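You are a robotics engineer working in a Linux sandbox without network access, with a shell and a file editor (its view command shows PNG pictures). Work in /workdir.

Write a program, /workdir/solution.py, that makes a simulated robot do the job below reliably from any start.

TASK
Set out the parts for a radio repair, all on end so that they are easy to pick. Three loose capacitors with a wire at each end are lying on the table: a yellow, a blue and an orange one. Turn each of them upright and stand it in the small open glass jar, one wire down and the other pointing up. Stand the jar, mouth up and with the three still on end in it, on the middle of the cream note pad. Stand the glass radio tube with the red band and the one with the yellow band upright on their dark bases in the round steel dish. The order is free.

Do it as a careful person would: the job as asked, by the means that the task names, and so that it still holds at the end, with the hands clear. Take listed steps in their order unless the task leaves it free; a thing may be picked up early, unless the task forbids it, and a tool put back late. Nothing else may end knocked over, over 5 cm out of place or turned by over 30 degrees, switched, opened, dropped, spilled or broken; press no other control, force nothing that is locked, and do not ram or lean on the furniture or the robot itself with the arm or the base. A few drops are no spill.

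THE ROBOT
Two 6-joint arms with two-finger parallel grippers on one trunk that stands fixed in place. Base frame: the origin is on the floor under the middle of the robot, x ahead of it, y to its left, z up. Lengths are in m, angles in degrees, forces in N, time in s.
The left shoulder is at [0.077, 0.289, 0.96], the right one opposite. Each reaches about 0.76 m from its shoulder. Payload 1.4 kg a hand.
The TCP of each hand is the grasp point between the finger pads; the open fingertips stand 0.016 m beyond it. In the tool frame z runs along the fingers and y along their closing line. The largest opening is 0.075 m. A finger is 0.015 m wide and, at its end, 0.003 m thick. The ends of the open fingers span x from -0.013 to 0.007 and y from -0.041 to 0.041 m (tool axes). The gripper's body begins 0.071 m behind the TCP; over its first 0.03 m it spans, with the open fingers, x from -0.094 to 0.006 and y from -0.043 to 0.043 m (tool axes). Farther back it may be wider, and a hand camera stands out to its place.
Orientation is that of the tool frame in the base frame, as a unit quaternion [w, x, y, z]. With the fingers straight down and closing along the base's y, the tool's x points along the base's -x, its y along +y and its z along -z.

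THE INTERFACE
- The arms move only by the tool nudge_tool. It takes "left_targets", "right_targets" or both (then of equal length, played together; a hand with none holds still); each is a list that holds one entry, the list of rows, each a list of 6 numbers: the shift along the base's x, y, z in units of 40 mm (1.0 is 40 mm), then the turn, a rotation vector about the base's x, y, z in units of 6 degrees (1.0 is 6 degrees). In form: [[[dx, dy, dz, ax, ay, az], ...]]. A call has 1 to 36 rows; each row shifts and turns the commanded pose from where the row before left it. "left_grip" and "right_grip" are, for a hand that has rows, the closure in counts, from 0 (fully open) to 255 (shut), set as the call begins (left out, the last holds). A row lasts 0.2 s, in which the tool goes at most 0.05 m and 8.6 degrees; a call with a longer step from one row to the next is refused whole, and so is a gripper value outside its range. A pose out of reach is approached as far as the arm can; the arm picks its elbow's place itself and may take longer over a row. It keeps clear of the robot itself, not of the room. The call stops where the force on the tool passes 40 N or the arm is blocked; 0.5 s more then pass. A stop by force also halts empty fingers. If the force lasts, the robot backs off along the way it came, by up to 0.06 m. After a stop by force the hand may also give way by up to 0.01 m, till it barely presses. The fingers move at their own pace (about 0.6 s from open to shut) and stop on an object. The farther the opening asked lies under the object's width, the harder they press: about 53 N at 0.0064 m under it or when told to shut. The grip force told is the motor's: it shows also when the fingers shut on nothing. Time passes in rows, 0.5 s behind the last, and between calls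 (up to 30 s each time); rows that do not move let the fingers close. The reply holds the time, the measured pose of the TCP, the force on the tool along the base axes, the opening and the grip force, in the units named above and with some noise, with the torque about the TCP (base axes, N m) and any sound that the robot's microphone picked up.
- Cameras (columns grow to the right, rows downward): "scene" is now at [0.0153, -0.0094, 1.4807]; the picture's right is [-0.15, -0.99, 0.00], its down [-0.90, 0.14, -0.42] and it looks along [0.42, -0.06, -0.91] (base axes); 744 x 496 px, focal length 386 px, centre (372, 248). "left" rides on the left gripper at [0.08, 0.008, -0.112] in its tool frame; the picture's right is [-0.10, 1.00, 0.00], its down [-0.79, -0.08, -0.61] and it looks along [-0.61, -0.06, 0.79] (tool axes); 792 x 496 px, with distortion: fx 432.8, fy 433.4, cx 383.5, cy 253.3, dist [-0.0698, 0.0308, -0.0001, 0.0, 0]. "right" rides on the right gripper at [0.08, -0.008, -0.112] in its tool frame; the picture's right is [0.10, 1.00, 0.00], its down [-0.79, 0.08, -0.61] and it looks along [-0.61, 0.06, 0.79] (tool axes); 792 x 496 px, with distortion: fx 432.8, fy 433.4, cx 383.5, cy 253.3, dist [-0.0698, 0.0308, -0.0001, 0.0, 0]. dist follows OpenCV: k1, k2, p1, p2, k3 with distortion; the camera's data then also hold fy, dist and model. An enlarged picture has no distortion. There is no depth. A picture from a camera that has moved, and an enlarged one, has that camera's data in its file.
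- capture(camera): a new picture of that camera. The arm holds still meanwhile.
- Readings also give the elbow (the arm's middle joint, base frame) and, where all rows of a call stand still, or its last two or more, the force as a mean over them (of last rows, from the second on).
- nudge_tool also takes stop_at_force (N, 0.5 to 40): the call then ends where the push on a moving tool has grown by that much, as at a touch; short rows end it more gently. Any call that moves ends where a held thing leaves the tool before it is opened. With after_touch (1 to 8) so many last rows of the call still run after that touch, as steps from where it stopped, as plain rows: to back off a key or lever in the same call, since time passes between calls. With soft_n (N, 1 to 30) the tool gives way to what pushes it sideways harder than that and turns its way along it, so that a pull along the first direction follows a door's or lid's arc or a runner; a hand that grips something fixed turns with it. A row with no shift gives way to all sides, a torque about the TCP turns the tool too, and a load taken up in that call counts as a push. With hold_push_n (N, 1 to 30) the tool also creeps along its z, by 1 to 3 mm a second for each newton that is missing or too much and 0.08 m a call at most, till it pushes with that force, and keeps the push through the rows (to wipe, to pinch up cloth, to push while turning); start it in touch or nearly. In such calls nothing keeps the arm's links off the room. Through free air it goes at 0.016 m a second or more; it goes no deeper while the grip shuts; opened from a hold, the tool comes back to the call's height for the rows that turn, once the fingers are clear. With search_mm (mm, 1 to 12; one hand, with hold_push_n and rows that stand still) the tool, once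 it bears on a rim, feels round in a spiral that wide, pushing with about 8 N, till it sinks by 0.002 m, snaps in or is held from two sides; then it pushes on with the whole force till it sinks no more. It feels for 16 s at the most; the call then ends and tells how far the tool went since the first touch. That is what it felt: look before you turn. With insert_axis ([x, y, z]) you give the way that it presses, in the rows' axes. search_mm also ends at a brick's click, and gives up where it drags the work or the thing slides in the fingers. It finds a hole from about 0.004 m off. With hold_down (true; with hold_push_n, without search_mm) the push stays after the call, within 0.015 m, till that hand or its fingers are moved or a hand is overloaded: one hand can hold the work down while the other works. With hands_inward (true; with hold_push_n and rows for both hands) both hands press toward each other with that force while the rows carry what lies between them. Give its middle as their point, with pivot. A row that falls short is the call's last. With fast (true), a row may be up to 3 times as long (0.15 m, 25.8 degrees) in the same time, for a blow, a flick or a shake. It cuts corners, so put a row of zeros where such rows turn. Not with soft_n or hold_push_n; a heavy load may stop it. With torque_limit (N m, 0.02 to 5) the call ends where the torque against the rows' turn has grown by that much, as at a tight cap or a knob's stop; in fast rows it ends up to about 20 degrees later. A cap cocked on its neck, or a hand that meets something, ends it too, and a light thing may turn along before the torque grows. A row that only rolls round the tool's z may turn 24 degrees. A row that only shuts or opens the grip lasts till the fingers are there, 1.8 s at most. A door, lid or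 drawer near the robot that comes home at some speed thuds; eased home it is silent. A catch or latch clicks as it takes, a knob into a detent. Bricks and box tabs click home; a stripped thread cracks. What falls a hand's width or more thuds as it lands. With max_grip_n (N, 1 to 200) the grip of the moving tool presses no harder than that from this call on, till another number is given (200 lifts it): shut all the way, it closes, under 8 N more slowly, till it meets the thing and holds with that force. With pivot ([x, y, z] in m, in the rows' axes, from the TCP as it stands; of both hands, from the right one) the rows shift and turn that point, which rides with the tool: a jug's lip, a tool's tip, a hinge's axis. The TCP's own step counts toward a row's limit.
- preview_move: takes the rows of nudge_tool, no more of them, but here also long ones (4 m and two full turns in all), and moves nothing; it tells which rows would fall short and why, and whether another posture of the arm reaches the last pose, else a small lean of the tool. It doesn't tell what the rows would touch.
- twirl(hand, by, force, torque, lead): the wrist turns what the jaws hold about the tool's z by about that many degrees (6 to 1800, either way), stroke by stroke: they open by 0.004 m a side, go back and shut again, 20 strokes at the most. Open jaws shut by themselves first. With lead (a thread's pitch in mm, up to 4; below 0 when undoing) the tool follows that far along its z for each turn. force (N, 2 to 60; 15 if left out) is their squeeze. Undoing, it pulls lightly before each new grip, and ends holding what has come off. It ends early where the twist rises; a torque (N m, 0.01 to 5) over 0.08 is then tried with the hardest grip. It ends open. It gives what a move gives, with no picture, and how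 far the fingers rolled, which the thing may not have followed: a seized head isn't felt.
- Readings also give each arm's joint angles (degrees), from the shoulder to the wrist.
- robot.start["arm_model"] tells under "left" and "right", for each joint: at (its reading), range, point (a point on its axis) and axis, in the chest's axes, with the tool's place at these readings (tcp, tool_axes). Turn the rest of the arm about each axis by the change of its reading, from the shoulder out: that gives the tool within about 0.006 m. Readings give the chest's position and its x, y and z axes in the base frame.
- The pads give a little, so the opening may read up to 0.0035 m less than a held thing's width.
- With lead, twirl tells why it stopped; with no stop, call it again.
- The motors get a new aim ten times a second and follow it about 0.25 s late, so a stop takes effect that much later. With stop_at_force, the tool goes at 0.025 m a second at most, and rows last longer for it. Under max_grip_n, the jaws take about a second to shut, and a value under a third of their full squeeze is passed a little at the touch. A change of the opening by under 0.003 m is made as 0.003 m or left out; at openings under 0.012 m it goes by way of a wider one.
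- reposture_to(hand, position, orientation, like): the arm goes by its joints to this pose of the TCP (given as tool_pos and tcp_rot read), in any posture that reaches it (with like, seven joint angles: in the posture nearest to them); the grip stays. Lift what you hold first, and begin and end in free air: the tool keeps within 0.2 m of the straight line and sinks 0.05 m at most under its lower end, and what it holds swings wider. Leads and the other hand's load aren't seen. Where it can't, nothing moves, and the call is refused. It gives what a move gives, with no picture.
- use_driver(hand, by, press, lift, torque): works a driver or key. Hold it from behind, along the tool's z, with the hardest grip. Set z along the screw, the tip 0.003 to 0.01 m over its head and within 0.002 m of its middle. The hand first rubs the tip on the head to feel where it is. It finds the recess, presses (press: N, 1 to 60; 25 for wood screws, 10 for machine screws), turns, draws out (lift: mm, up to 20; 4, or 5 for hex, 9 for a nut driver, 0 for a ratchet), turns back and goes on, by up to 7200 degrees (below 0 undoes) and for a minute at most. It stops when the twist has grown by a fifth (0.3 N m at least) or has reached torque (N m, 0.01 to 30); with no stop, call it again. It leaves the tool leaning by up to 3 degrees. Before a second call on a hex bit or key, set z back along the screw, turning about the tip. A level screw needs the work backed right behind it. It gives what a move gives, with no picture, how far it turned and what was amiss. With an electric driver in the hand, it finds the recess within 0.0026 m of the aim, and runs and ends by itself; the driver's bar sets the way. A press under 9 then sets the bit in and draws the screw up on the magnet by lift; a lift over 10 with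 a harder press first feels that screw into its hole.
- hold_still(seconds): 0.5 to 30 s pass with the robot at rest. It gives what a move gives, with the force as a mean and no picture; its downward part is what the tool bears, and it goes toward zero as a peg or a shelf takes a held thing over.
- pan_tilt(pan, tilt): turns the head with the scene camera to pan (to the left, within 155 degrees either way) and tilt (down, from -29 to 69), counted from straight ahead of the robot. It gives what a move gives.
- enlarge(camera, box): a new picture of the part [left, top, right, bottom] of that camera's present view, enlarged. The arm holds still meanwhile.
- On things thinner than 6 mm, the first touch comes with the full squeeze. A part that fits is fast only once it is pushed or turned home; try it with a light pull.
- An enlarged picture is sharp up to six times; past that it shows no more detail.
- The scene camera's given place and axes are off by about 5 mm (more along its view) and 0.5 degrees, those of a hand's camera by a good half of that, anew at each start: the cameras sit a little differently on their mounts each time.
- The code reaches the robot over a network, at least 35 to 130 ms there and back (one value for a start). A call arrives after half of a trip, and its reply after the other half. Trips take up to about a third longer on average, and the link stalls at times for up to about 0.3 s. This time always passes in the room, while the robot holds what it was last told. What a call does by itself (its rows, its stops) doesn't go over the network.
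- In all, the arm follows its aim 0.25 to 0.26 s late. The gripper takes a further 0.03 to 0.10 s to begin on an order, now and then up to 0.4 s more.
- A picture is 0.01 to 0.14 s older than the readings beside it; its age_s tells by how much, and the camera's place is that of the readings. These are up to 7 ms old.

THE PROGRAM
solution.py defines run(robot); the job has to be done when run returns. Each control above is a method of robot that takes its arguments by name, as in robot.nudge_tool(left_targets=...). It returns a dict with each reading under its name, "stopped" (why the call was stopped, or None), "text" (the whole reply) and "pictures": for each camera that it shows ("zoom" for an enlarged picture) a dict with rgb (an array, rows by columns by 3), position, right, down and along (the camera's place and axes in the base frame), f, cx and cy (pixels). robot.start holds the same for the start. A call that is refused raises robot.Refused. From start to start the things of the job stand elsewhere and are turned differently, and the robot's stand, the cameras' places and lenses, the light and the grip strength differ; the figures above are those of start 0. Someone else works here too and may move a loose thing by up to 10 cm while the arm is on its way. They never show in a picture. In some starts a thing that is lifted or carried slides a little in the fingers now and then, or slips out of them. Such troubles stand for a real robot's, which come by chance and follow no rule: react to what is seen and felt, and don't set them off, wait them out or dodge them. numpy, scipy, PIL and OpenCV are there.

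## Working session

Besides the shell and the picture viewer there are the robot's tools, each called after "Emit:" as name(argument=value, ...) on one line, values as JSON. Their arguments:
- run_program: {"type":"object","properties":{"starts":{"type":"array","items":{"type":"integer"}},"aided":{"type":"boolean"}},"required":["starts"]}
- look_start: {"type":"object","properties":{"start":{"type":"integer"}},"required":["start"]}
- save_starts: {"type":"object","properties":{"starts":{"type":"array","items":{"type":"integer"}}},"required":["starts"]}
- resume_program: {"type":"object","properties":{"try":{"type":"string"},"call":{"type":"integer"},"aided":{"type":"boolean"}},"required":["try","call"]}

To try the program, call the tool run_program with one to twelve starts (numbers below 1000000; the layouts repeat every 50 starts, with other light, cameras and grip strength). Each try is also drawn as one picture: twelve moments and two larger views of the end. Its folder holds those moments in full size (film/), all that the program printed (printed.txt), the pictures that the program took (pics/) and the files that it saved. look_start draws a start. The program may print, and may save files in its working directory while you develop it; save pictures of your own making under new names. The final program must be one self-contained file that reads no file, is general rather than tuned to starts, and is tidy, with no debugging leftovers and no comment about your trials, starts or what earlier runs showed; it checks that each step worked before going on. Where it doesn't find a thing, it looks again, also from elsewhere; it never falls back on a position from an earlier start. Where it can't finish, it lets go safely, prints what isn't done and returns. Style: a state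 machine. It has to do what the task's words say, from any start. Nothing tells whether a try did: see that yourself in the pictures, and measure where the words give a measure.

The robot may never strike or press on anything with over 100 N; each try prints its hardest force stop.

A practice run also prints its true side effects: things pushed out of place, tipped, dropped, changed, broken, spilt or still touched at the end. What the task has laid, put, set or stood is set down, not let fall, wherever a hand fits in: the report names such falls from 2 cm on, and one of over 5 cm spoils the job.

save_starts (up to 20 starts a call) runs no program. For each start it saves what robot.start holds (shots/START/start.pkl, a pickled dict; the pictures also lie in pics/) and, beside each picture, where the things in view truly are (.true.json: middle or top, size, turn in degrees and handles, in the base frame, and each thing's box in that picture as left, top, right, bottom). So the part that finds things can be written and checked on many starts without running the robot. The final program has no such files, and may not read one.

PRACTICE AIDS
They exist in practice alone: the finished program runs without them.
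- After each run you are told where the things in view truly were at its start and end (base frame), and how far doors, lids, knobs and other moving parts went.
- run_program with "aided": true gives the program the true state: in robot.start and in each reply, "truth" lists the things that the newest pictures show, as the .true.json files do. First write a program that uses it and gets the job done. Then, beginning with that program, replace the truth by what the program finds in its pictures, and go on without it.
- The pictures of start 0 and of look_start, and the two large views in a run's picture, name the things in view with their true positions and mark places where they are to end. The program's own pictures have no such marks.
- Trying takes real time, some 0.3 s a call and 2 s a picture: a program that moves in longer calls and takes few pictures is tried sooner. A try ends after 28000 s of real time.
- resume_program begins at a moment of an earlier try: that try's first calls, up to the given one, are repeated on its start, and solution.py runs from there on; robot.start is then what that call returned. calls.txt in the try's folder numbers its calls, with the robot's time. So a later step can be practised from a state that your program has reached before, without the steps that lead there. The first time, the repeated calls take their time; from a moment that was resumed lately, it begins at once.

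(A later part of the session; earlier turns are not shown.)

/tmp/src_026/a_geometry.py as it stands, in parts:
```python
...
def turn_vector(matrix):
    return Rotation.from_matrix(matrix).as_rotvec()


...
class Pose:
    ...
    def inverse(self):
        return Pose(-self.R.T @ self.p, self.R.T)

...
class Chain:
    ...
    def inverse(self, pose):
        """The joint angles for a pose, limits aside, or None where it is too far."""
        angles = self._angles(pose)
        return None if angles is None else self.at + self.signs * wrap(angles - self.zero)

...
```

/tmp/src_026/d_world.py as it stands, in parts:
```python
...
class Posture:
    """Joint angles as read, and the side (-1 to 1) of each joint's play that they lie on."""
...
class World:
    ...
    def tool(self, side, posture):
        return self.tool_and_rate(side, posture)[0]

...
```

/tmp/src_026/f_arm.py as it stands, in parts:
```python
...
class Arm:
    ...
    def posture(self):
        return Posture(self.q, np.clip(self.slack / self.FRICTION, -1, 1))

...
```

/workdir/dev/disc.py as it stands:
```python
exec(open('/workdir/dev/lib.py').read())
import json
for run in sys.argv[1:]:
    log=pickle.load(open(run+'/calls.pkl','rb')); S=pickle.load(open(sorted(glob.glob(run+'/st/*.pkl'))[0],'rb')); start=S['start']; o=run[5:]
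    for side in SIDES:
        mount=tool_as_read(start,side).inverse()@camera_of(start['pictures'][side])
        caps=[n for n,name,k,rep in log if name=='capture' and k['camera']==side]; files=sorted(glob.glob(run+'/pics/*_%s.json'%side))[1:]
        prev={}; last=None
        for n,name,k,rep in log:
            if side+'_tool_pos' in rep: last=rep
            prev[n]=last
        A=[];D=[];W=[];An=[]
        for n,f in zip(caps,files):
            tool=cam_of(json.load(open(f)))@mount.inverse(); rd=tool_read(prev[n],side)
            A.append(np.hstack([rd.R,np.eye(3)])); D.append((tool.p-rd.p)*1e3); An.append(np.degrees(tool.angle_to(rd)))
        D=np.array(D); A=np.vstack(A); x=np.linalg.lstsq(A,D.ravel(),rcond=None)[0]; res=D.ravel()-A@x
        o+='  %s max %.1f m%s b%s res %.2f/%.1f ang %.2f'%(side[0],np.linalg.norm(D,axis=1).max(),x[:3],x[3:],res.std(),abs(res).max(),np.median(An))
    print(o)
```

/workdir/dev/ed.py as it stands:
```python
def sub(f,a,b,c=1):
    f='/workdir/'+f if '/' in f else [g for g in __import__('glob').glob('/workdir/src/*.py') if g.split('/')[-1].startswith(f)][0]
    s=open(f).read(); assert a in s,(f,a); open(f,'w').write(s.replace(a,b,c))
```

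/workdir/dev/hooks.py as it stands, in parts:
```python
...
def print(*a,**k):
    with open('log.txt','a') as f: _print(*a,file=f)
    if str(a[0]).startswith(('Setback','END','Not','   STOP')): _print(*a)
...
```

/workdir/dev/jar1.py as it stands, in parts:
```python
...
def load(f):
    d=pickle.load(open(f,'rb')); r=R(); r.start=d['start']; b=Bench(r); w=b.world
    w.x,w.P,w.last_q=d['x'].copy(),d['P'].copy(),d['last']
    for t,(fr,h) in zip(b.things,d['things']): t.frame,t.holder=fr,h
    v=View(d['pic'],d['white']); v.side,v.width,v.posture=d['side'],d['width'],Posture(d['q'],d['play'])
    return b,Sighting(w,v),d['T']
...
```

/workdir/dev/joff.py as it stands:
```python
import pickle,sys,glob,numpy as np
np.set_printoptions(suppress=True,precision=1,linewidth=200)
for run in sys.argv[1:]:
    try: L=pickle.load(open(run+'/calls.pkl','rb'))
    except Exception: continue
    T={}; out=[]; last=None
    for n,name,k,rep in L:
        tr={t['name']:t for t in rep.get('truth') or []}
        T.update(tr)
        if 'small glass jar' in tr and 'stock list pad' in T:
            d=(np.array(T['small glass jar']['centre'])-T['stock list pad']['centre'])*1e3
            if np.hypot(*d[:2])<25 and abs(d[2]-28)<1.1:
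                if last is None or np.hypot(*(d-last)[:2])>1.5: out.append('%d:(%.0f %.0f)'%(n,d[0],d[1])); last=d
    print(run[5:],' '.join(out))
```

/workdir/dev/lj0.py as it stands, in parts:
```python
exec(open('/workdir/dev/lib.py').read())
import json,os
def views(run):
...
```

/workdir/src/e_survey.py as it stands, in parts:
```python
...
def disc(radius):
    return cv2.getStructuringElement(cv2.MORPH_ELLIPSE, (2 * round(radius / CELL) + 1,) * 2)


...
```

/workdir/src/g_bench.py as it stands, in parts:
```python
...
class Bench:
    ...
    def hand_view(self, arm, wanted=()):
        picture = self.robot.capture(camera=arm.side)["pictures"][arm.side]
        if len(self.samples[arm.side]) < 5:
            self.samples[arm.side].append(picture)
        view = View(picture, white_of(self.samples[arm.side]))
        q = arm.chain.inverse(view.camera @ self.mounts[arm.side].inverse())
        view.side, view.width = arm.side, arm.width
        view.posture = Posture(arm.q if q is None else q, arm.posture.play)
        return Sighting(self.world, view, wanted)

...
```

```bash
cd /workdir && python3 - <<'EOF'
p='dev/disc.py'; s=open(p).read()
s=s.replace("D.append((tool.p-rd.p)*1e3)","D.append(np.degrees(turn_vector(tool.R@rd.R.T))*10 if os.environ.get('ANG') else (tool.p-rd.p)*1e3)").replace("import json","import json,os")
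open(p,'w').write(s)
EOF
ANG=1 python3 dev/disc.py runs/035* | cut -c1-170; python3 - <<'EOF'
import pickle,glob,json
log=pickle.load(open('/workdir/runs/035_start124/calls.pkl','rb'))
print(log[20][1],{k:v for k,v in log[20][3].items() if k!='truth'}.keys()); r=log[5][3]; print(r['left_tool_pos'],r['left_tcp_rot'],r['left_joint angles'])
print([ (n,name,[k for k in rep if k!='truth']) for n,name,k,rep in log if name=='capture'][0])
print(json.load(open(sorted(glob.glob('/workdir/runs/035_start124/pics/*left.json'))[3])))
EOF
```

```text
035_start124  l max 2.1 m[-0.4  0.4  0.6] b[ 0.4 -0.2  0.2] res 0.48/1.4 ang 0.13  r max 1.9 m[1.  0.3 0.6] b[ 0.2 -0.2  0.5] res 0.44/1.3 ang 0.10
035_start125  l max 2.0 m[-0.3 -0.7 -0.5] b[-0.2  0.6 -0.3] res 0.45/1.5 ang 0.11  r max 1.6 m[ 0.1 -0.5 -0.4] b[-0.2  0.7 -0.4] res 0.47/1.1 ang 0.08
035_start126  l max 3.3 m[-0.1  0.1  0.3] b[-0.2 -0.4  0.6] res 0.60/2.5 ang 0.10  r max 1.4 m[ 0.6 -0.   0.5] b[ 0.  -0.4  0.4] res 0.41/1.2 ang 0.10
035_start127  l max 3.1 m[ 0.8 -0.8  0.2] b[-0.1  0.5 -0. ] res 0.43/1.2 ang 0.13  r max 1.4 m[-0.1 -0.7 -0. ] b[ 0.1  0.5 -0.4] res 0.41/1.0 ang 0.08
035_start128  l max 2.1 m[0.4 0.5 0.5] b[0.3 0.1 0.5] res 0.43/1.1 ang 0.09  r max 2.1 m[-0.1  0.8  0.1] b[0.8 0.  0.6] res 0.42/1.2 ang 0.15
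035_start129  l max 3.2 m[-0.4 -1.   0.4] b[-0.5  1.3 -0.4] res 0.43/1.1 ang 0.16  r max 2.6 m[-0.3 -1.  -0.8] b[-0.4  1.3 -0.8] res 0.39/1.1 ang 0.11
capture dict_keys(['stopped', 'taken'])
[0.3753, 0.1123, 0.9036] [0.084, 0.262, 0.961, -0.025] [30.7, 22.8, 0.0, 93.7, 53.5, 89.8, 0.3]
(7, 'capture', ['stopped', 'taken'])
{'position': [0.425, 0.1728, 1.0383], 'right': [-0.9884, 0.1458, -0.0413], 'down': [0.1476, 0.9881, -0.0417], 'along': [0.0347, -0.0473, -0.9983], 'f': 432.8, 'cx': 383.5, 'cy': 253.3, 'fy': 433.4, 'dist': [-0.0698, 0.0308, -0.0001, 0.0, 0], 'model': 'radial', 'age_s': 0.033}
```

```bash
cd /workdir && cat > /tmp/e3.py <<'EOF'
exec(open('/workdir/dev/ed.py').read())
sub('g','''        q = arm.chain.inverse(view.camera @ self.mounts[arm.side].inverse())
        view.side, view.width = arm.side, arm.width
        view.posture = Posture(arm.q if q is None else q, arm.posture.play)
''','''        view.side, view.width, view.posture = arm.side, arm.width, arm.posture
''')
EOF
python3 /tmp/e3.py; cat dev/mode.txt | wc -c; cat dev/last2.py
```

```text
0
import re,sys,pickle,numpy as np
TN={'cB':'electrolytic capacitor','cO':'dipped film capacitor','cY':'polyester capacitor'}
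rows=[]
for run in sys.argv[1:]:
    try: L=open(run+'/log.txt').read().split('\n'); log={n:r for n,_,_,r in pickle.load(open(run+'/calls.pkl','rb'))}
    except FileNotFoundError: continue
    feels=[]
    for l in L:
        m=re.search(r'approach (\w+) (\w+) \w+ h\S+ t(\d+)',l)
        if m: who,side,tilt=m.groups(); feels=[]
        m=re.search(r'plan jar .*rise(\d+)',l)
        if m: drop=72-int(m.group(1)); feels=[]
        m=re.search(r'feel (\d+) \[(.*)\]',l)
        if m:
            feels.append((int(m.group(1)),float(m.group(2).split()[2])))
            if len(feels)==6:
                n=feels[-1][0]; T={t['name']:np.array(t['centre'])*1e3 for t in log[n].get('truth') or [] if 'centre' in t}
                if TN[who] in T and 'small glass jar' in T:
                    d=T[TN[who]]-T['small glass jar']; z=[log[k][side+'_tool_pos'][2]*1e3 for k in range(feels[-2][0],n+1) if side+'_tool_pos' in log[k]]
                    rows.append((who,drop,feels[-1][1],n-feels[-2][0],feels[-2][1],np.hypot(*d[:2]),d[2]+26,run[5:],np.diff(z).round(1)))
import collections
for who in TN: print(who,sorted(collections.Counter(r[1] for r in rows if r[0]==who).items()))
print(len(rows),'z pct',np.percentile([r[2] for r in rows],[5,25,50,75,90,95]))
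for r in sorted(rows,key=lambda r:-r[2])[:22]: print('%s drop%d short%.1f n%d prev%.1f off%.1f z%.0f %s %s'%r)
B=[r for r in rows if r[0]=='cB']; print('blue off pct',np.percentile([r[5] for r in B],[5,25,50,75,95]).round(1))
```

Emit:
run_program(starts=[124,115,120,102,111,118,129,126], aided=true)

```text
start 124: the program ran to its end; ended at 423 s after 225 calls; force stops 0; side effects: none; picture: runs/036_start124/film.png
truly, at the start (base frame, m): electrolytic capacitor middle [0.305, 0.178, 0.766], turned -89.0 degrees; nut jar top [0.494, 0.011, 0.764], turned -11.0 degrees; dipped film capacitor middle [0.355, -0.081, 0.767], turned 114.0 degrees; polyester capacitor middle [0.381, 0.127, 0.765], turned 118.0 degrees; small glass jar middle [0.494, 0.011, 0.786], turned -11.0 degrees; stock list pad middle [0.449, 0.254, 0.762], turned 90.0 degrees; six-volt radio tube middle [0.418, -0.184, 0.802], turned 153.0 degrees; dish top [0.415, -0.357, 0.774], turned -65.0 degrees; four-volt radio tube middle [0.43, -0.113, 0.807], turned -156.0 degrees; steel parts dish middle [0.415, -0.357, 0.781], turned -65.0 degrees; old paper capacitor middle [0.585, -0.235, 0.768], turned -80.0 degrees; large carbon resistor middle [0.585, 0.0, 0.764], turned -82.0 degrees; film resistor middle [0.635, -0.035, 0.764], turned -102.0 degrees; jar lid middle [0.57, 0.3, 0.766], turned -90.0 degrees
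truly, at the end (base frame, m): electrolytic capacitor middle [0.442, 0.247, 0.814], turned 65.0 degrees; nut jar top [0.447, 0.254, 0.768], turned 21.0 degrees; dipped film capacitor middle [0.456, 0.254, 0.815], turned -10.0 degrees; polyester capacitor middle [0.444, 0.264, 0.815], turned 93.0 degrees; small glass jar middle [0.447, 0.254, 0.79], turned 21.0 degrees; stock list pad middle [0.449, 0.254, 0.762], turned 90.0 degrees; six-volt radio tube middle [0.445, -0.36, 0.816], turned 135.0 degrees; dish top [0.415, -0.357, 0.774], turned -65.0 degrees; four-volt radio tube middle [0.397, -0.38, 0.821], turned -167.0 degrees; steel parts dish middle [0.415, -0.357, 0.781], turned -65.0 degrees; sponge middle [0.5, -0.54, 0.776]; parts scale tare button middle [0.604, -0.51, 0.779], slid to -0.0 (shut 0.0, open 0.002); jar lid middle [0.57, 0.3, 0.766], turned -90.0 degrees
truly, parts that move: parts scale tare button slides from 0 (shut) to 2 (open) mm: -0 at the start, -0 to -0 on the way, -0 at the end; tester test key slides from 0 (shut) to 2 (open) mm: -0 at the start, -0 to -0 on the way, -0 at the end; tester range dial turns from 0 (shut) to 120 (open) degrees: 0 at the start, 0 to 0 on the way, 0 at the end
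Setback: the blue capacitor is not seen where it should be.
END jar-pad [-2  0 28] caps [ 9  0 51]/89 [-5 -7 50]/99 [-3 10 51]/98 tubes [30 -3 35]/0 [-18 -23  40]/0
END calls 225 t 422.8 real 437 {'pan_tilt': 1, 'nudge_tool': 328, 'enlarge': 11, 'capture': 57}

start 115: the program ran to its end; ended at 442 s after 228 calls; force stops 0; side effects: none; picture: runs/036_start115/film.png
truly, at the start (base frame, m): electrolytic capacitor middle [0.354, 0.119, 0.766], turned 148.0 degrees; nut jar top [0.466, 0.047, 0.764], turned -125.0 degrees; dipped film capacitor middle [0.373, -0.04, 0.767], turned 125.0 degrees; polyester capacitor middle [0.516, 0.205, 0.765], turned -17.0 degrees; small glass jar middle [0.466, 0.047, 0.786], turned -125.0 degrees; stock list pad middle [0.458, 0.331, 0.762], turned 165.0 degrees; six-volt radio tube middle [0.528, -0.047, 0.802], turned -19.0 degrees; dish top [0.37, -0.268, 0.774], turned -71.0 degrees; four-volt radio tube middle [0.521, -0.135, 0.807], turned -98.0 degrees; steel parts dish middle [0.37, -0.268, 0.781], turned -71.0 degrees; old paper capacitor middle [0.585, -0.185, 0.768], turned -80.0 degrees; jar lid middle [0.57, 0.35, 0.766], turned -90.0 degrees; large carbon resistor middle [0.585, 0.05, 0.764], turned -82.0 degrees; tester test key middle [0.691, -0.184, 0.8], slid to -0.0 (shut 0.0, open 0.002); tester range dial middle [0.693, -0.234, 0.808], turned to 0.0 degrees (shut 0.0, open 120.0); sponge middle [0.5, -0.49, 0.776]
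truly, at the end (base frame, m): electrolytic capacitor middle [0.469, 0.333, 0.815], turned 8.0 degrees; nut jar top [0.46, 0.331, 0.768], turned -93.0 degrees; dipped film capacitor middle [0.456, 0.323, 0.814], turned -122.0 degrees; polyester capacitor middle [0.453, 0.339, 0.814], turned 7.0 degrees; small glass jar middle [0.46, 0.331, 0.79], turned -93.0 degrees; stock list pad middle [0.458, 0.331, 0.762], turned 165.0 degrees; six-volt radio tube middle [0.404, -0.266, 0.816], turned -32.0 degrees; dish top [0.37, -0.268, 0.774], turned -71.0 degrees; four-volt radio tube middle [0.362, -0.293, 0.821], turned -101.0 degrees; sponge middle [0.5, -0.49, 0.776]; steel parts dish middle [0.37, -0.268, 0.781], turned -71.0 degrees; parts scale tare button middle [0.604, -0.46, 0.779], slid to -0.0 (shut 0.0, open 0.002); unsealed disc pouch middle [0.46, -0.78, 0.764], turned -96.0 degrees; jar lid middle [0.57, 0.35, 0.766], turned -90.0 degrees
truly, parts that move: tester test key slides from 0 (shut) to 2 (open) mm: -0 at the start, -0 to -0 on the way, -0 at the end; tester range dial turns from 0 (shut) to 120 (open) degrees: 0 at the start, 0 to 0 on the way, 0 at the end; parts scale tare button slides from 0 (shut) to 2 (open) mm: -0 at the start, -0 to -0 on the way, -0 at the end; left sprung contact slides from 0 (shut) to 1 (open) mm: -0 at the start, -0 to -0 on the way, -0 at the end
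Setback: the orange capacitor is not seen where it should be.
END jar-pad [ 2  0 28] caps [-4 -8 50]/83 [ 9  2 51]/88 [-7  8 50]/88 tubes [34  2 35]/0 [ -8 -25  40]/0
END calls 228 t 441.8 real 446 {'pan_tilt': 1, 'nudge_tool': 334, 'enlarge': 11, 'capture': 62}

start 120: the program ran to its end; ended at 435 s after 223 calls; force stops 0; side effects: none; picture: runs/036_start120/film.png
truly, at the start (base frame, m): electrolytic capacitor middle [0.386, 0.043, 0.766], turned 7.0 degrees; nut jar top [0.52, -0.022, 0.764], turned -137.0 degrees; dipped film capacitor middle [0.372, -0.124, 0.767], turned -137.0 degrees; polyester capacitor middle [0.568, 0.119, 0.765], turned -128.0 degrees; small glass jar middle [0.52, -0.022, 0.786], turned -137.0 degrees; stock list pad middle [0.456, 0.282, 0.762], turned 7.0 degrees; six-volt radio tube middle [0.506, -0.087, 0.802], turned 1.0 degrees; dish top [0.499, -0.287, 0.774], turned -123.0 degrees; four-volt radio tube middle [0.559, -0.132, 0.807], turned -83.0 degrees; steel parts dish middle [0.499, -0.287, 0.781], turned -123.0 degrees; large carbon resistor middle [0.635, 0.0, 0.764], turned -82.0 degrees; jar lid middle [0.62, 0.3, 0.766], turned -90.0 degrees; old paper capacitor middle [0.635, -0.235, 0.768], turned -80.0 degrees; film resistor middle [0.685, -0.035, 0.764], turned -102.0 degrees
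truly, at the end (base frame, m): electrolytic capacitor middle [0.446, 0.284, 0.814], turned 9.0 degrees; nut jar top [0.456, 0.284, 0.768], turned -103.0 degrees; dipped film capacitor middle [0.462, 0.278, 0.815], turned 120.0 degrees; polyester capacitor middle [0.457, 0.295, 0.814], turned 96.0 degrees; small glass jar middle [0.456, 0.284, 0.79], turned -103.0 degrees; stock list pad middle [0.456, 0.282, 0.762], turned 7.0 degrees; six-volt radio tube middle [0.53, -0.287, 0.816], turned -41.0 degrees; dish top [0.499, -0.287, 0.774], turned -123.0 degrees; four-volt radio tube middle [0.486, -0.263, 0.821], turned -132.0 degrees; sponge middle [0.55, -0.54, 0.776]; steel parts dish middle [0.499, -0.287, 0.781], turned -123.0 degrees
truly, parts that move: tester test key slides from 0 (shut) to 2 (open) mm: -0 at the start, -0 to -0 on the way, -0 at the end; tester range dial turns from 0 (shut) to 120 (open) degrees: 0 at the start, 0 to 0 on the way, 0 at the end; left sprung contact slides from 0 (shut) to 1 (open) mm: -0 at the start, -0 to -0 on the way, -0 at the end; parts scale tare button slides from 0 (shut) to 2 (open) mm: -0 at the start, -0 to -0 on the way, -0 at the end
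END jar-pad [ 0  2 28] caps [ 6 -6 51]/84 [-10   0  50]/89 [ 1 11 50]/101 tubes [31  0 35]/0 [-13  24  40]/0
END calls 223 t 435.1 real 439 {'pan_tilt': 1, 'nudge_tool': 333, 'enlarge': 10, 'capture': 60}

start 102: the program ran to its end; ended at 447 s after 230 calls; force stops 0; side effects: none; picture: runs/036_start102/film.png
truly, at the start (base frame, m): electrolytic capacitor middle [0.368, 0.04, 0.766], turned -115.0 degrees; nut jar top [0.565, -0.064, 0.764], turned -85.0 degrees; dipped film capacitor middle [0.464, -0.009, 0.767], turned 153.0 degrees; polyester capacitor middle [0.48, 0.091, 0.765], turned 109.0 degrees; small glass jar middle [0.565, -0.064, 0.786], turned -85.0 degrees; stock list pad middle [0.469, 0.291, 0.762], turned -105.0 degrees; six-volt radio tube middle [0.407, -0.08, 0.802], turned 175.0 degrees; dish top [0.492, -0.35, 0.774], turned -48.0 degrees; four-volt radio tube middle [0.487, -0.132, 0.807], turned 166.0 degrees; steel parts dish middle [0.492, -0.35, 0.781], turned -48.0 degrees; old paper capacitor middle [0.635, -0.235, 0.768], turned -80.0 degrees; large carbon resistor middle [0.635, 0.0, 0.764], turned -82.0 degrees; jar lid middle [0.62, 0.3, 0.766], turned -90.0 degrees; film resistor middle [0.685, -0.035, 0.764], turned -102.0 degrees; sponge middle [0.55, -0.54, 0.776]; tester range dial middle [0.743, -0.284, 0.808], turned to 0.0 degrees (shut 0.0, open 120.0)
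truly, at the end (base frame, m): electrolytic capacitor middle [0.474, 0.283, 0.815], turned 105.0 degrees; nut jar top [0.469, 0.291, 0.768], turned -49.0 degrees; dipped film capacitor middle [0.471, 0.3, 0.814], turned 32.0 degrees; polyester capacitor middle [0.458, 0.293, 0.814], turned 123.0 degrees; small glass jar middle [0.469, 0.291, 0.79], turned -49.0 degrees; stock list pad middle [0.469, 0.291, 0.762], turned -105.0 degrees; six-volt radio tube middle [0.523, -0.352, 0.816], turned 141.0 degrees; dish top [0.492, -0.35, 0.774], turned -48.0 degrees; four-volt radio tube middle [0.477, -0.372, 0.821], turned 158.0 degrees; steel parts dish middle [0.492, -0.35, 0.781], turned -48.0 degrees; sponge middle [0.55, -0.54, 0.776]
truly, parts that move: tester range dial turns from 0 (shut) to 120 (open) degrees: 0 at the start, 0 to 0 on the way, 0 at the end; tester test key slides from 0 (shut) to 2 (open) mm: -0 at the start, -0 to -0 on the way, -0 at the end; parts scale tare button slides from 0 (shut) to 2 (open) mm: -0 at the start, -0 to -0 on the way, -0 at the end; left sprung contact slides from 0 (shut) to 1 (open) mm: -0 at the start, -0 to -0 on the way, -0 at the end
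Setback: the yellow capacitor is not seen where it should be.
END jar-pad [ 0  0 28] caps [ 2  9 50]/85 [ 5 -8 51]/97 [-11   2  50]/80 tubes [31 -2 35]/0 [-15 -22  40]/0
END calls 230 t 446.9 real 457 {'pan_tilt': 1, 'nudge_tool': 346, 'enlarge': 12, 'capture': 59}

start 111: the program ran to its end; ended at 519 s after 253 calls; force stops 0; side effects: none; picture: runs/036_start111/film.png
truly, at the start (base frame, m): electrolytic capacitor middle [0.442, -0.06, 0.766], turned -32.0 degrees; nut jar top [0.45, 0.037, 0.764], turned -47.0 degrees; dipped film capacitor middle [0.503, -0.167, 0.767], turned 27.0 degrees; polyester capacitor middle [0.579, -0.029, 0.765], turned -58.0 degrees; small glass jar middle [0.45, 0.037, 0.786], turned -47.0 degrees; stock list pad middle [0.454, 0.246, 0.762], turned 15.0 degrees; six-volt radio tube middle [0.582, -0.216, 0.802], turned -80.0 degrees; dish top [0.475, -0.355, 0.774], turned 25.0 degrees; four-volt radio tube middle [0.637, -0.299, 0.807], turned 89.0 degrees; steel parts dish middle [0.475, -0.355, 0.781], turned 25.0 degrees; old paper capacitor middle [0.685, -0.285, 0.768], turned -80.0 degrees
truly, at the end (base frame, m): electrolytic capacitor middle [0.447, 0.247, 0.814], turned 19.0 degrees; nut jar top [0.456, 0.248, 0.768], turned -27.0 degrees; dipped film capacitor middle [0.465, 0.245, 0.814], turned 159.0 degrees; polyester capacitor middle [0.461, 0.258, 0.813], turned 174.0 degrees; small glass jar middle [0.456, 0.248, 0.79], turned -27.0 degrees; stock list pad middle [0.454, 0.246, 0.762], turned 15.0 degrees; six-volt radio tube middle [0.506, -0.359, 0.816], turned -104.0 degrees; dish top [0.475, -0.355, 0.774], turned 25.0 degrees; four-volt radio tube middle [0.467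, -0.33, 0.821], turned 59.0 degrees; steel parts dish middle [0.475, -0.355, 0.781], turned 25.0 degrees; sponge middle [0.6, -0.59, 0.776]
truly, parts that move: tester test key slides from 0 (shut) to 2 (open) mm: -0 at the start, -0 to -0 on the way, -0 at the end; tester range dial turns from 0 (shut) to 120 (open) degrees: 0 at the start, 0 to 0 on the way, 0 at the end; parts scale tare button slides from 0 (shut) to 2 (open) mm: -0 at the start, -0 to -0 on the way, -0 at the end; right sprung contact slides from 0 (shut) to 1 (open) mm: -0 at the start, -0 to -0 on the way, -0 at the end
END jar-pad [ 2  2 28] caps [ 9 -3 50]/88 [-9 -1 50]/98 [ 5 10 49]/81 tubes [31 -4 35]/0 [-8 25 40]/0
END calls 253 t 518.8 real 518 {'pan_tilt': 1, 'nudge_tool': 397, 'enlarge': 12, 'capture': 69}

start 118: the program ran to its end; ended at 464 s after 226 calls; force stops 0; side effects: none; picture: runs/036_start118/film.png
truly, at the start (base frame, m): electrolytic capacitor middle [0.453, 0.042, 0.766], turned -167.0 degrees; nut jar top [0.533, -0.106, 0.764], turned -76.0 degrees; dipped film capacitor middle [0.389, -0.113, 0.767], turned -149.0 degrees; polyester capacitor middle [0.597, -0.043, 0.765], turned 84.0 degrees; small glass jar middle [0.533, -0.106, 0.786], turned -76.0 degrees; stock list pad middle [0.449, 0.213, 0.762], turned -95.0 degrees; six-volt radio tube middle [0.594, -0.201, 0.802], turned 3.0 degrees; dish top [0.466, -0.415, 0.774], turned -28.0 degrees; four-volt radio tube middle [0.454, -0.199, 0.807], turned -110.0 degrees; steel parts dish middle [0.466, -0.415, 0.781], turned -28.0 degrees; jar lid middle [0.62, 0.25, 0.766], turned -90.0 degrees; old paper capacitor middle [0.635, -0.285, 0.768], turned -80.0 degrees
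truly, at the end (base frame, m): electrolytic capacitor middle [0.443, 0.208, 0.815], turned -119.0 degrees; nut jar top [0.45, 0.215, 0.768], turned -47.0 degrees; dipped film capacitor middle [0.458, 0.217, 0.814], turned 23.0 degrees; polyester capacitor middle [0.444, 0.224, 0.815], turned 101.0 degrees; small glass jar middle [0.45, 0.215, 0.79], turned -47.0 degrees; stock list pad middle [0.449, 0.213, 0.762], turned -95.0 degrees; six-volt radio tube middle [0.493, -0.423, 0.816], turned -36.0 degrees; dish top [0.466, -0.415, 0.774], turned -28.0 degrees; four-volt radio tube middle [0.46, -0.387, 0.821], turned -169.0 degrees; steel parts dish middle [0.466, -0.415, 0.781], turned -28.0 degrees; sponge middle [0.55, -0.59, 0.776]
truly, parts that move: tester test key slides from 0 (shut) to 2 (open) mm: -0 at the start, -0 to -0 on the way, -0 at the end; tester range dial turns from 0 (shut) to 120 (open) degrees: 0 at the start, 0 to 0 on the way, 0 at the end; left sprung contact slides from 0 (shut) to 1 (open) mm: -0 at the start, -0 to -0 on the way, -0 at the end; parts scale tare button slides from 0 (shut) to 2 (open) mm: -0 at the start, -0 to -0 on the way, -0 at the end
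END jar-pad [ 1  2 28] caps [ 8  2 50]/93 [-7 -7 51]/95 [-6  9 51]/95 tubes [27 -8 35]/0 [-6 28 40]/0
END calls 226 t 464.1 real 483 {'pan_tilt': 1, 'nudge_tool': 373, 'enlarge': 10, 'capture': 60}

start 129: the program ran to its end; ended at 438 s after 225 calls; force stops 0; side effects: none; picture: runs/036_start129/film.png
truly, at the start (base frame, m): electrolytic capacitor middle [0.375, -0.074, 0.766], turned 162.0 degrees; nut jar top [0.473, -0.124, 0.764], turned 166.0 degrees; dipped film capacitor middle [0.395, -0.221, 0.767], turned -169.0 degrees; polyester capacitor middle [0.537, -0.04, 0.765], turned 95.0 degrees; small glass jar middle [0.473, -0.124, 0.786], turned 166.0 degrees; stock list pad middle [0.5, 0.224, 0.762], turned 155.0 degrees; six-volt radio tube middle [0.53, -0.21, 0.802], turned 148.0 degrees; dish top [0.466, -0.434, 0.774], turned 96.0 degrees; four-volt radio tube middle [0.477, -0.302, 0.807], turned 165.0 degrees; steel parts dish middle [0.466, -0.434, 0.781], turned 96.0 degrees; old paper capacitor middle [0.635, -0.285, 0.768], turned -80.0 degrees; large carbon resistor middle [0.635, -0.05, 0.764], turned -82.0 degrees
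truly, at the end (base frame, m): electrolytic capacitor middle [0.503, 0.233, 0.815], turned 70.0 degrees; nut jar top [0.499, 0.224, 0.768], turned -163.0 degrees; dipped film capacitor middle [0.5, 0.216, 0.814], turned -63.0 degrees; polyester capacitor middle [0.489, 0.225, 0.81], turned -108.0 degrees; small glass jar middle [0.499, 0.224, 0.79], turned -163.0 degrees; stock list pad middle [0.5, 0.224, 0.762], turned 155.0 degrees; six-volt radio tube middle [0.494, -0.442, 0.816], turned 121.0 degrees; dish top [0.466, -0.434, 0.774], turned 96.0 degrees; four-volt radio tube middle [0.461, -0.405, 0.821], turned 120.0 degrees; steel parts dish middle [0.466, -0.434, 0.781], turned 96.0 degrees; sponge middle [0.55, -0.59, 0.776]
truly, parts that move: tester test key slides from 0 (shut) to 2 (open) mm: -0 at the start, -0 to -0 on the way, -0 at the end; tester range dial turns from 0 (shut) to 120 (open) degrees: 0 at the start, 0 to 0 on the way, 0 at the end; parts scale tare button slides from 0 (shut) to 2 (open) mm: -0 at the start, -0 to -0 on the way, -0 at the end
END jar-pad [-1  0 28] caps [ 1 -8 50]/78 [ 4  9 51]/93 [-10   1  46]/64 tubes [28 -8 35]/0 [-5 29 40]/0
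END calls 225 t 438.2 real 446 {'pan_tilt': 1, 'nudge_tool': 345, 'enlarge': 9, 'capture': 56}

start 126: the program ran to its end; ended at 509 s after 267 calls; force stops 0; side effects: none; picture: runs/036_start126/film.png
truly, at the start (base frame, m): electrolytic capacitor middle [0.459, 0.055, 0.766], turned -44.0 degrees; nut jar top [0.424, -0.026, 0.764], turned -157.0 degrees; dipped film capacitor middle [0.371, -0.142, 0.767], turned -67.0 degrees; polyester capacitor middle [0.543, 0.097, 0.765], turned -104.0 degrees; small glass jar middle [0.424, -0.026, 0.786], turned -157.0 degrees; stock list pad middle [0.481, 0.297, 0.762], turned -51.0 degrees; six-volt radio tube middle [0.556, -0.184, 0.802], turned 38.0 degrees; dish top [0.429, -0.332, 0.774], turned -120.0 degrees; steel parts dish middle [0.429, -0.332, 0.781], turned -120.0 degrees; old paper capacitor middle [0.635, -0.235, 0.768], turned -80.0 degrees; jar lid middle [0.62, 0.3, 0.766], turned -90.0 degrees; large carbon resistor middle [0.635, 0.0, 0.764], turned -82.0 degrees; film resistor middle [0.685, -0.035, 0.764], turned -102.0 degrees; tester test key middle [0.741, -0.234, 0.8], slid to -0.0 (shut 0.0, open 0.002); sponge middle [0.55, -0.54, 0.776]; tester range dial middle [0.743, -0.284, 0.808], turned to 0.0 degrees (shut 0.0, open 120.0)
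truly, at the end (base frame, m): electrolytic capacitor middle [0.485, 0.286, 0.812], turned 163.0 degrees; nut jar top [0.488, 0.295, 0.768], turned -106.0 degrees; dipped film capacitor middle [0.494, 0.296, 0.809], turned -103.0 degrees; polyester capacitor middle [0.478, 0.299, 0.815], turned 12.0 degrees; small glass jar middle [0.488, 0.295, 0.79], turned -106.0 degrees; stock list pad middle [0.481, 0.297, 0.762], turned -51.0 degrees; six-volt radio tube middle [0.457, -0.334, 0.816], turned 25.0 degrees; dish top [0.429, -0.332, 0.774], turned -120.0 degrees; four-volt radio tube middle [0.418, -0.306, 0.821], turned -26.0 degrees; steel parts dish middle [0.429, -0.332, 0.781], turned -120.0 degrees; sponge middle [0.55, -0.54, 0.776]
truly, parts that move: tester test key slides from 0 (shut) to 2 (open) mm: -0 at the start, -0 to -0 on the way, -0 at the end; tester range dial turns from 0 (shut) to 120 (open) degrees: 0 at the start, 0 to 0 on the way, 0 at the end; parts scale tare button slides from 0 (shut) to 2 (open) mm: -0 at the start, -0 to -0 on the way, -0 at the end
END jar-pad [ 7 -2 28] caps [ 6  1 45]/112 [-3 -9 48]/78 [-10   4  51]/90 tubes [28 -2 35]/0 [-11  26  40]/0
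END calls 267 t 508.4 real 540 {'pan_tilt': 1, 'nudge_tool': 412, 'enlarge': 12, 'capture': 72}
```

```bash
cd /workdir && cp -r src keep/src_036 && python3 dev/last2.py runs/036* | head -12 | cut -c1-120; python3 dev/last2.py runs/036* | tail -1; grep -c ease_past runs/036*/log.txt | tr '\n' ' '; python3 dev/joff.py runs/036*; awk '/approach cO/{f=1} f' runs/036_start126/log.txt | grep -v "look l found .*(.*)$" | cut -c1-130 | grep -v "feel.* -[0-9. ]*\]$" | head -70
```

```text
cB [(8, 4), (10, 1), (12, 4)]
cO [(4, 1), (6, 3), (8, 3), (10, 1)]
cY [(6, 2), (8, 1), (10, 3), (12, 2)]
25 z pct [-4.6  -2.4  -1.7  -1.   -0.04  4.36]
cB drop12 short6.0 n2 prev-1.1 off12.5 z68 036_start126 [-0.3 -0.2]
cB drop12 short5.4 n2 prev-1.2 off11.7 z68 036_start126 [-0.5 -0.4]
cO drop6 short0.2 n1 prev-1.8 off6.0 z59 036_start115 [-5.4]
cY drop8 short-0.4 n1 prev-0.6 off11.4 z56 036_start118 [-7.2]
cO drop8 short-0.4 n1 prev-6.1 off5.0 z59 036_start126 [-1.8]
cO drop6 short-0.6 n1 prev-1.4 off5.0 z57 036_start118 [-6.8]
cO drop6 short-1.0 n1 prev-3.5 off5.8 z55 036_start120 [-5.]
cY drop10 short-1.1 n1 prev-2.0 off10.0 z60 036_start111 [-6.7]
blue off pct [ 7.8  8.6  9.5 11.  12.2]
runs/036_start102/log.txt:0 runs/036_start111/log.txt:0 runs/036_start115/log.txt:0 runs/036_start118/log.txt:0 runs/036_start120/log.txt:0 runs/036_start124/log.txt:0 runs/036_start126/log.txt:2 runs/036_start129/log.txt:0 036_start102 103:(-2 0) 104:(0 0)
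036_start111 109:(3 3)
036_start115 107:(1 0)
036_start118 105:(1 2)
036_start120 104:(0 2)
036_start124 101:(-2 1)
036_start126 103:(0 0) 139:(2 0) 175:(4 -2) 216:(6 -3)
036_start129 104:(-3 1) 105:(-1 1)
110 t=208 approach cO left direct h0 t40 l0
115 t=221 take
     touch 120 [ 1.1 -0.   0.3]
123 t=234 carry w 12.9
     plan jar h-80 az-20 rise64 s3.4
127 t=249 insert
     plan jar h-80 az-20 rise64 s3.4
139 t=269 release
   146 survey changed [] lost []  heights cO 46.8/44.0
146 t=280 approach cB left direct h0 t40 l0
151 t=291 take
     touch 156 [ 0.2 -0.6 -0.4]
159 t=304 carry w 11.2
     plan jar h-75 az100 rise60 s-0.2
163 t=318 insert
     plan jar h-71 az160 rise60 s-0.1
176 t=336 ease_past_rim
180 t=342 release
   187 survey changed [] lost []  heights cB 56.2/57.0 cO 45.1/44.0
187 t=355 approach cB left direct h15 t15 l1
194 t=365 take
200 t=376 carry w 12.2
     plan jar h11 az-140 rise60 s0.4
203 t=380 insert
     plan jar h21 az-140 rise60 s0.3
     feel 217 [-0.9  0.7  6. ]
217 t=402 ease_past_rim
     feel 219 [-0.   1.   0.8]
220 t=406 release
   227 survey changed [] lost []  heights cB 49.9/49.0 cO 46.3/45.0
227 t=417 approach cY left direct h0 t40 l8
232 t=432 take
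     touch 237 [-1.3 -0.1  1. ]
240 t=444 carry w 9.2
     plan jar h79 az-60 rise60 s-0.4
243 t=453 insert
     plan jar h-72 az140 rise66 s-0.1
     feel 252 [0.1 0.3 2.6]
260 t=496 release
   267 survey changed [] lost []  heights cB 49.6/48.0 cO 46.3/45.0 cY 51.2/51.0
267 t=508 finish
END jar-pad [ 7 -2 28] caps [ 6  1 45]/112 [-3 -9 48]/78 [-10   4  51]/90 tubes [28 -2 35]/0 [-11  26  40]/0
END calls 267 t 508.4 real 540 {'pan_tilt': 1, 'nudge_tool': 412, 'enlarge': 12, 'capture': 72}
```

```bash
cd /workdir && ls -la && ls src keep && wc -l src/*.py && cat dev/mode.txt && diff -rq src keep/src_036; awk 'length>115' src/*.py | head
```

```text
total 2260
drwxr-xr-x   9 agent agent    4096 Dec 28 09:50 .
drwxr-xr-x  22 root  root     4096 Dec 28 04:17 ..
-rw-r--r--   1 agent agent     958 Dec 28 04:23 chk1.py
drwxr-xr-x   2 agent agent    4096 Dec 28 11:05 dev
drwxr-xr-x   4 agent agent    4096 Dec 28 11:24 keep
-rw-r--r--   1 agent agent   85022 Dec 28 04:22 lay_a.png
-rw-r--r--   1 agent agent   85299 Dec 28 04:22 lay_b.png
drwxr-xr-x   2 agent agent    4096 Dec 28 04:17 pics
drwxr-xr-x 147 agent agent    4096 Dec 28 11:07 runs
drwxr-xr-x  32 agent agent    4096 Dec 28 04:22 shots
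-rw-r--r--   1 agent agent      84 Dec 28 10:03 solution.py
drwxr-xr-x   2 agent agent    4096 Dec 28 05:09 src
drwxr-xr-x   3 agent agent    4096 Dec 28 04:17 start0
-rw-r--r--   1 agent agent    1580 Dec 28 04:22 tools_layout.py
-rw-r--r--   1 agent agent 1205284 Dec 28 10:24 v.png
-rw-r--r--   1 agent agent  884104 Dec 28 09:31 v1.png
keep:
src_029
src_036

src:
a_geometry.py
b_shapes.py
c_views.py
d_world.py
e_survey.py
f_arm.py
g_bench.py
h_plan.py
i_job.py
   224 src/a_geometry.py
   154 src/b_shapes.py
   149 src/c_views.py
   303 src/d_world.py
   220 src/e_survey.py
   120 src/f_arm.py
   177 src/g_bench.py
   435 src/h_plan.py
   375 src/i_job.py
  2157 total
```

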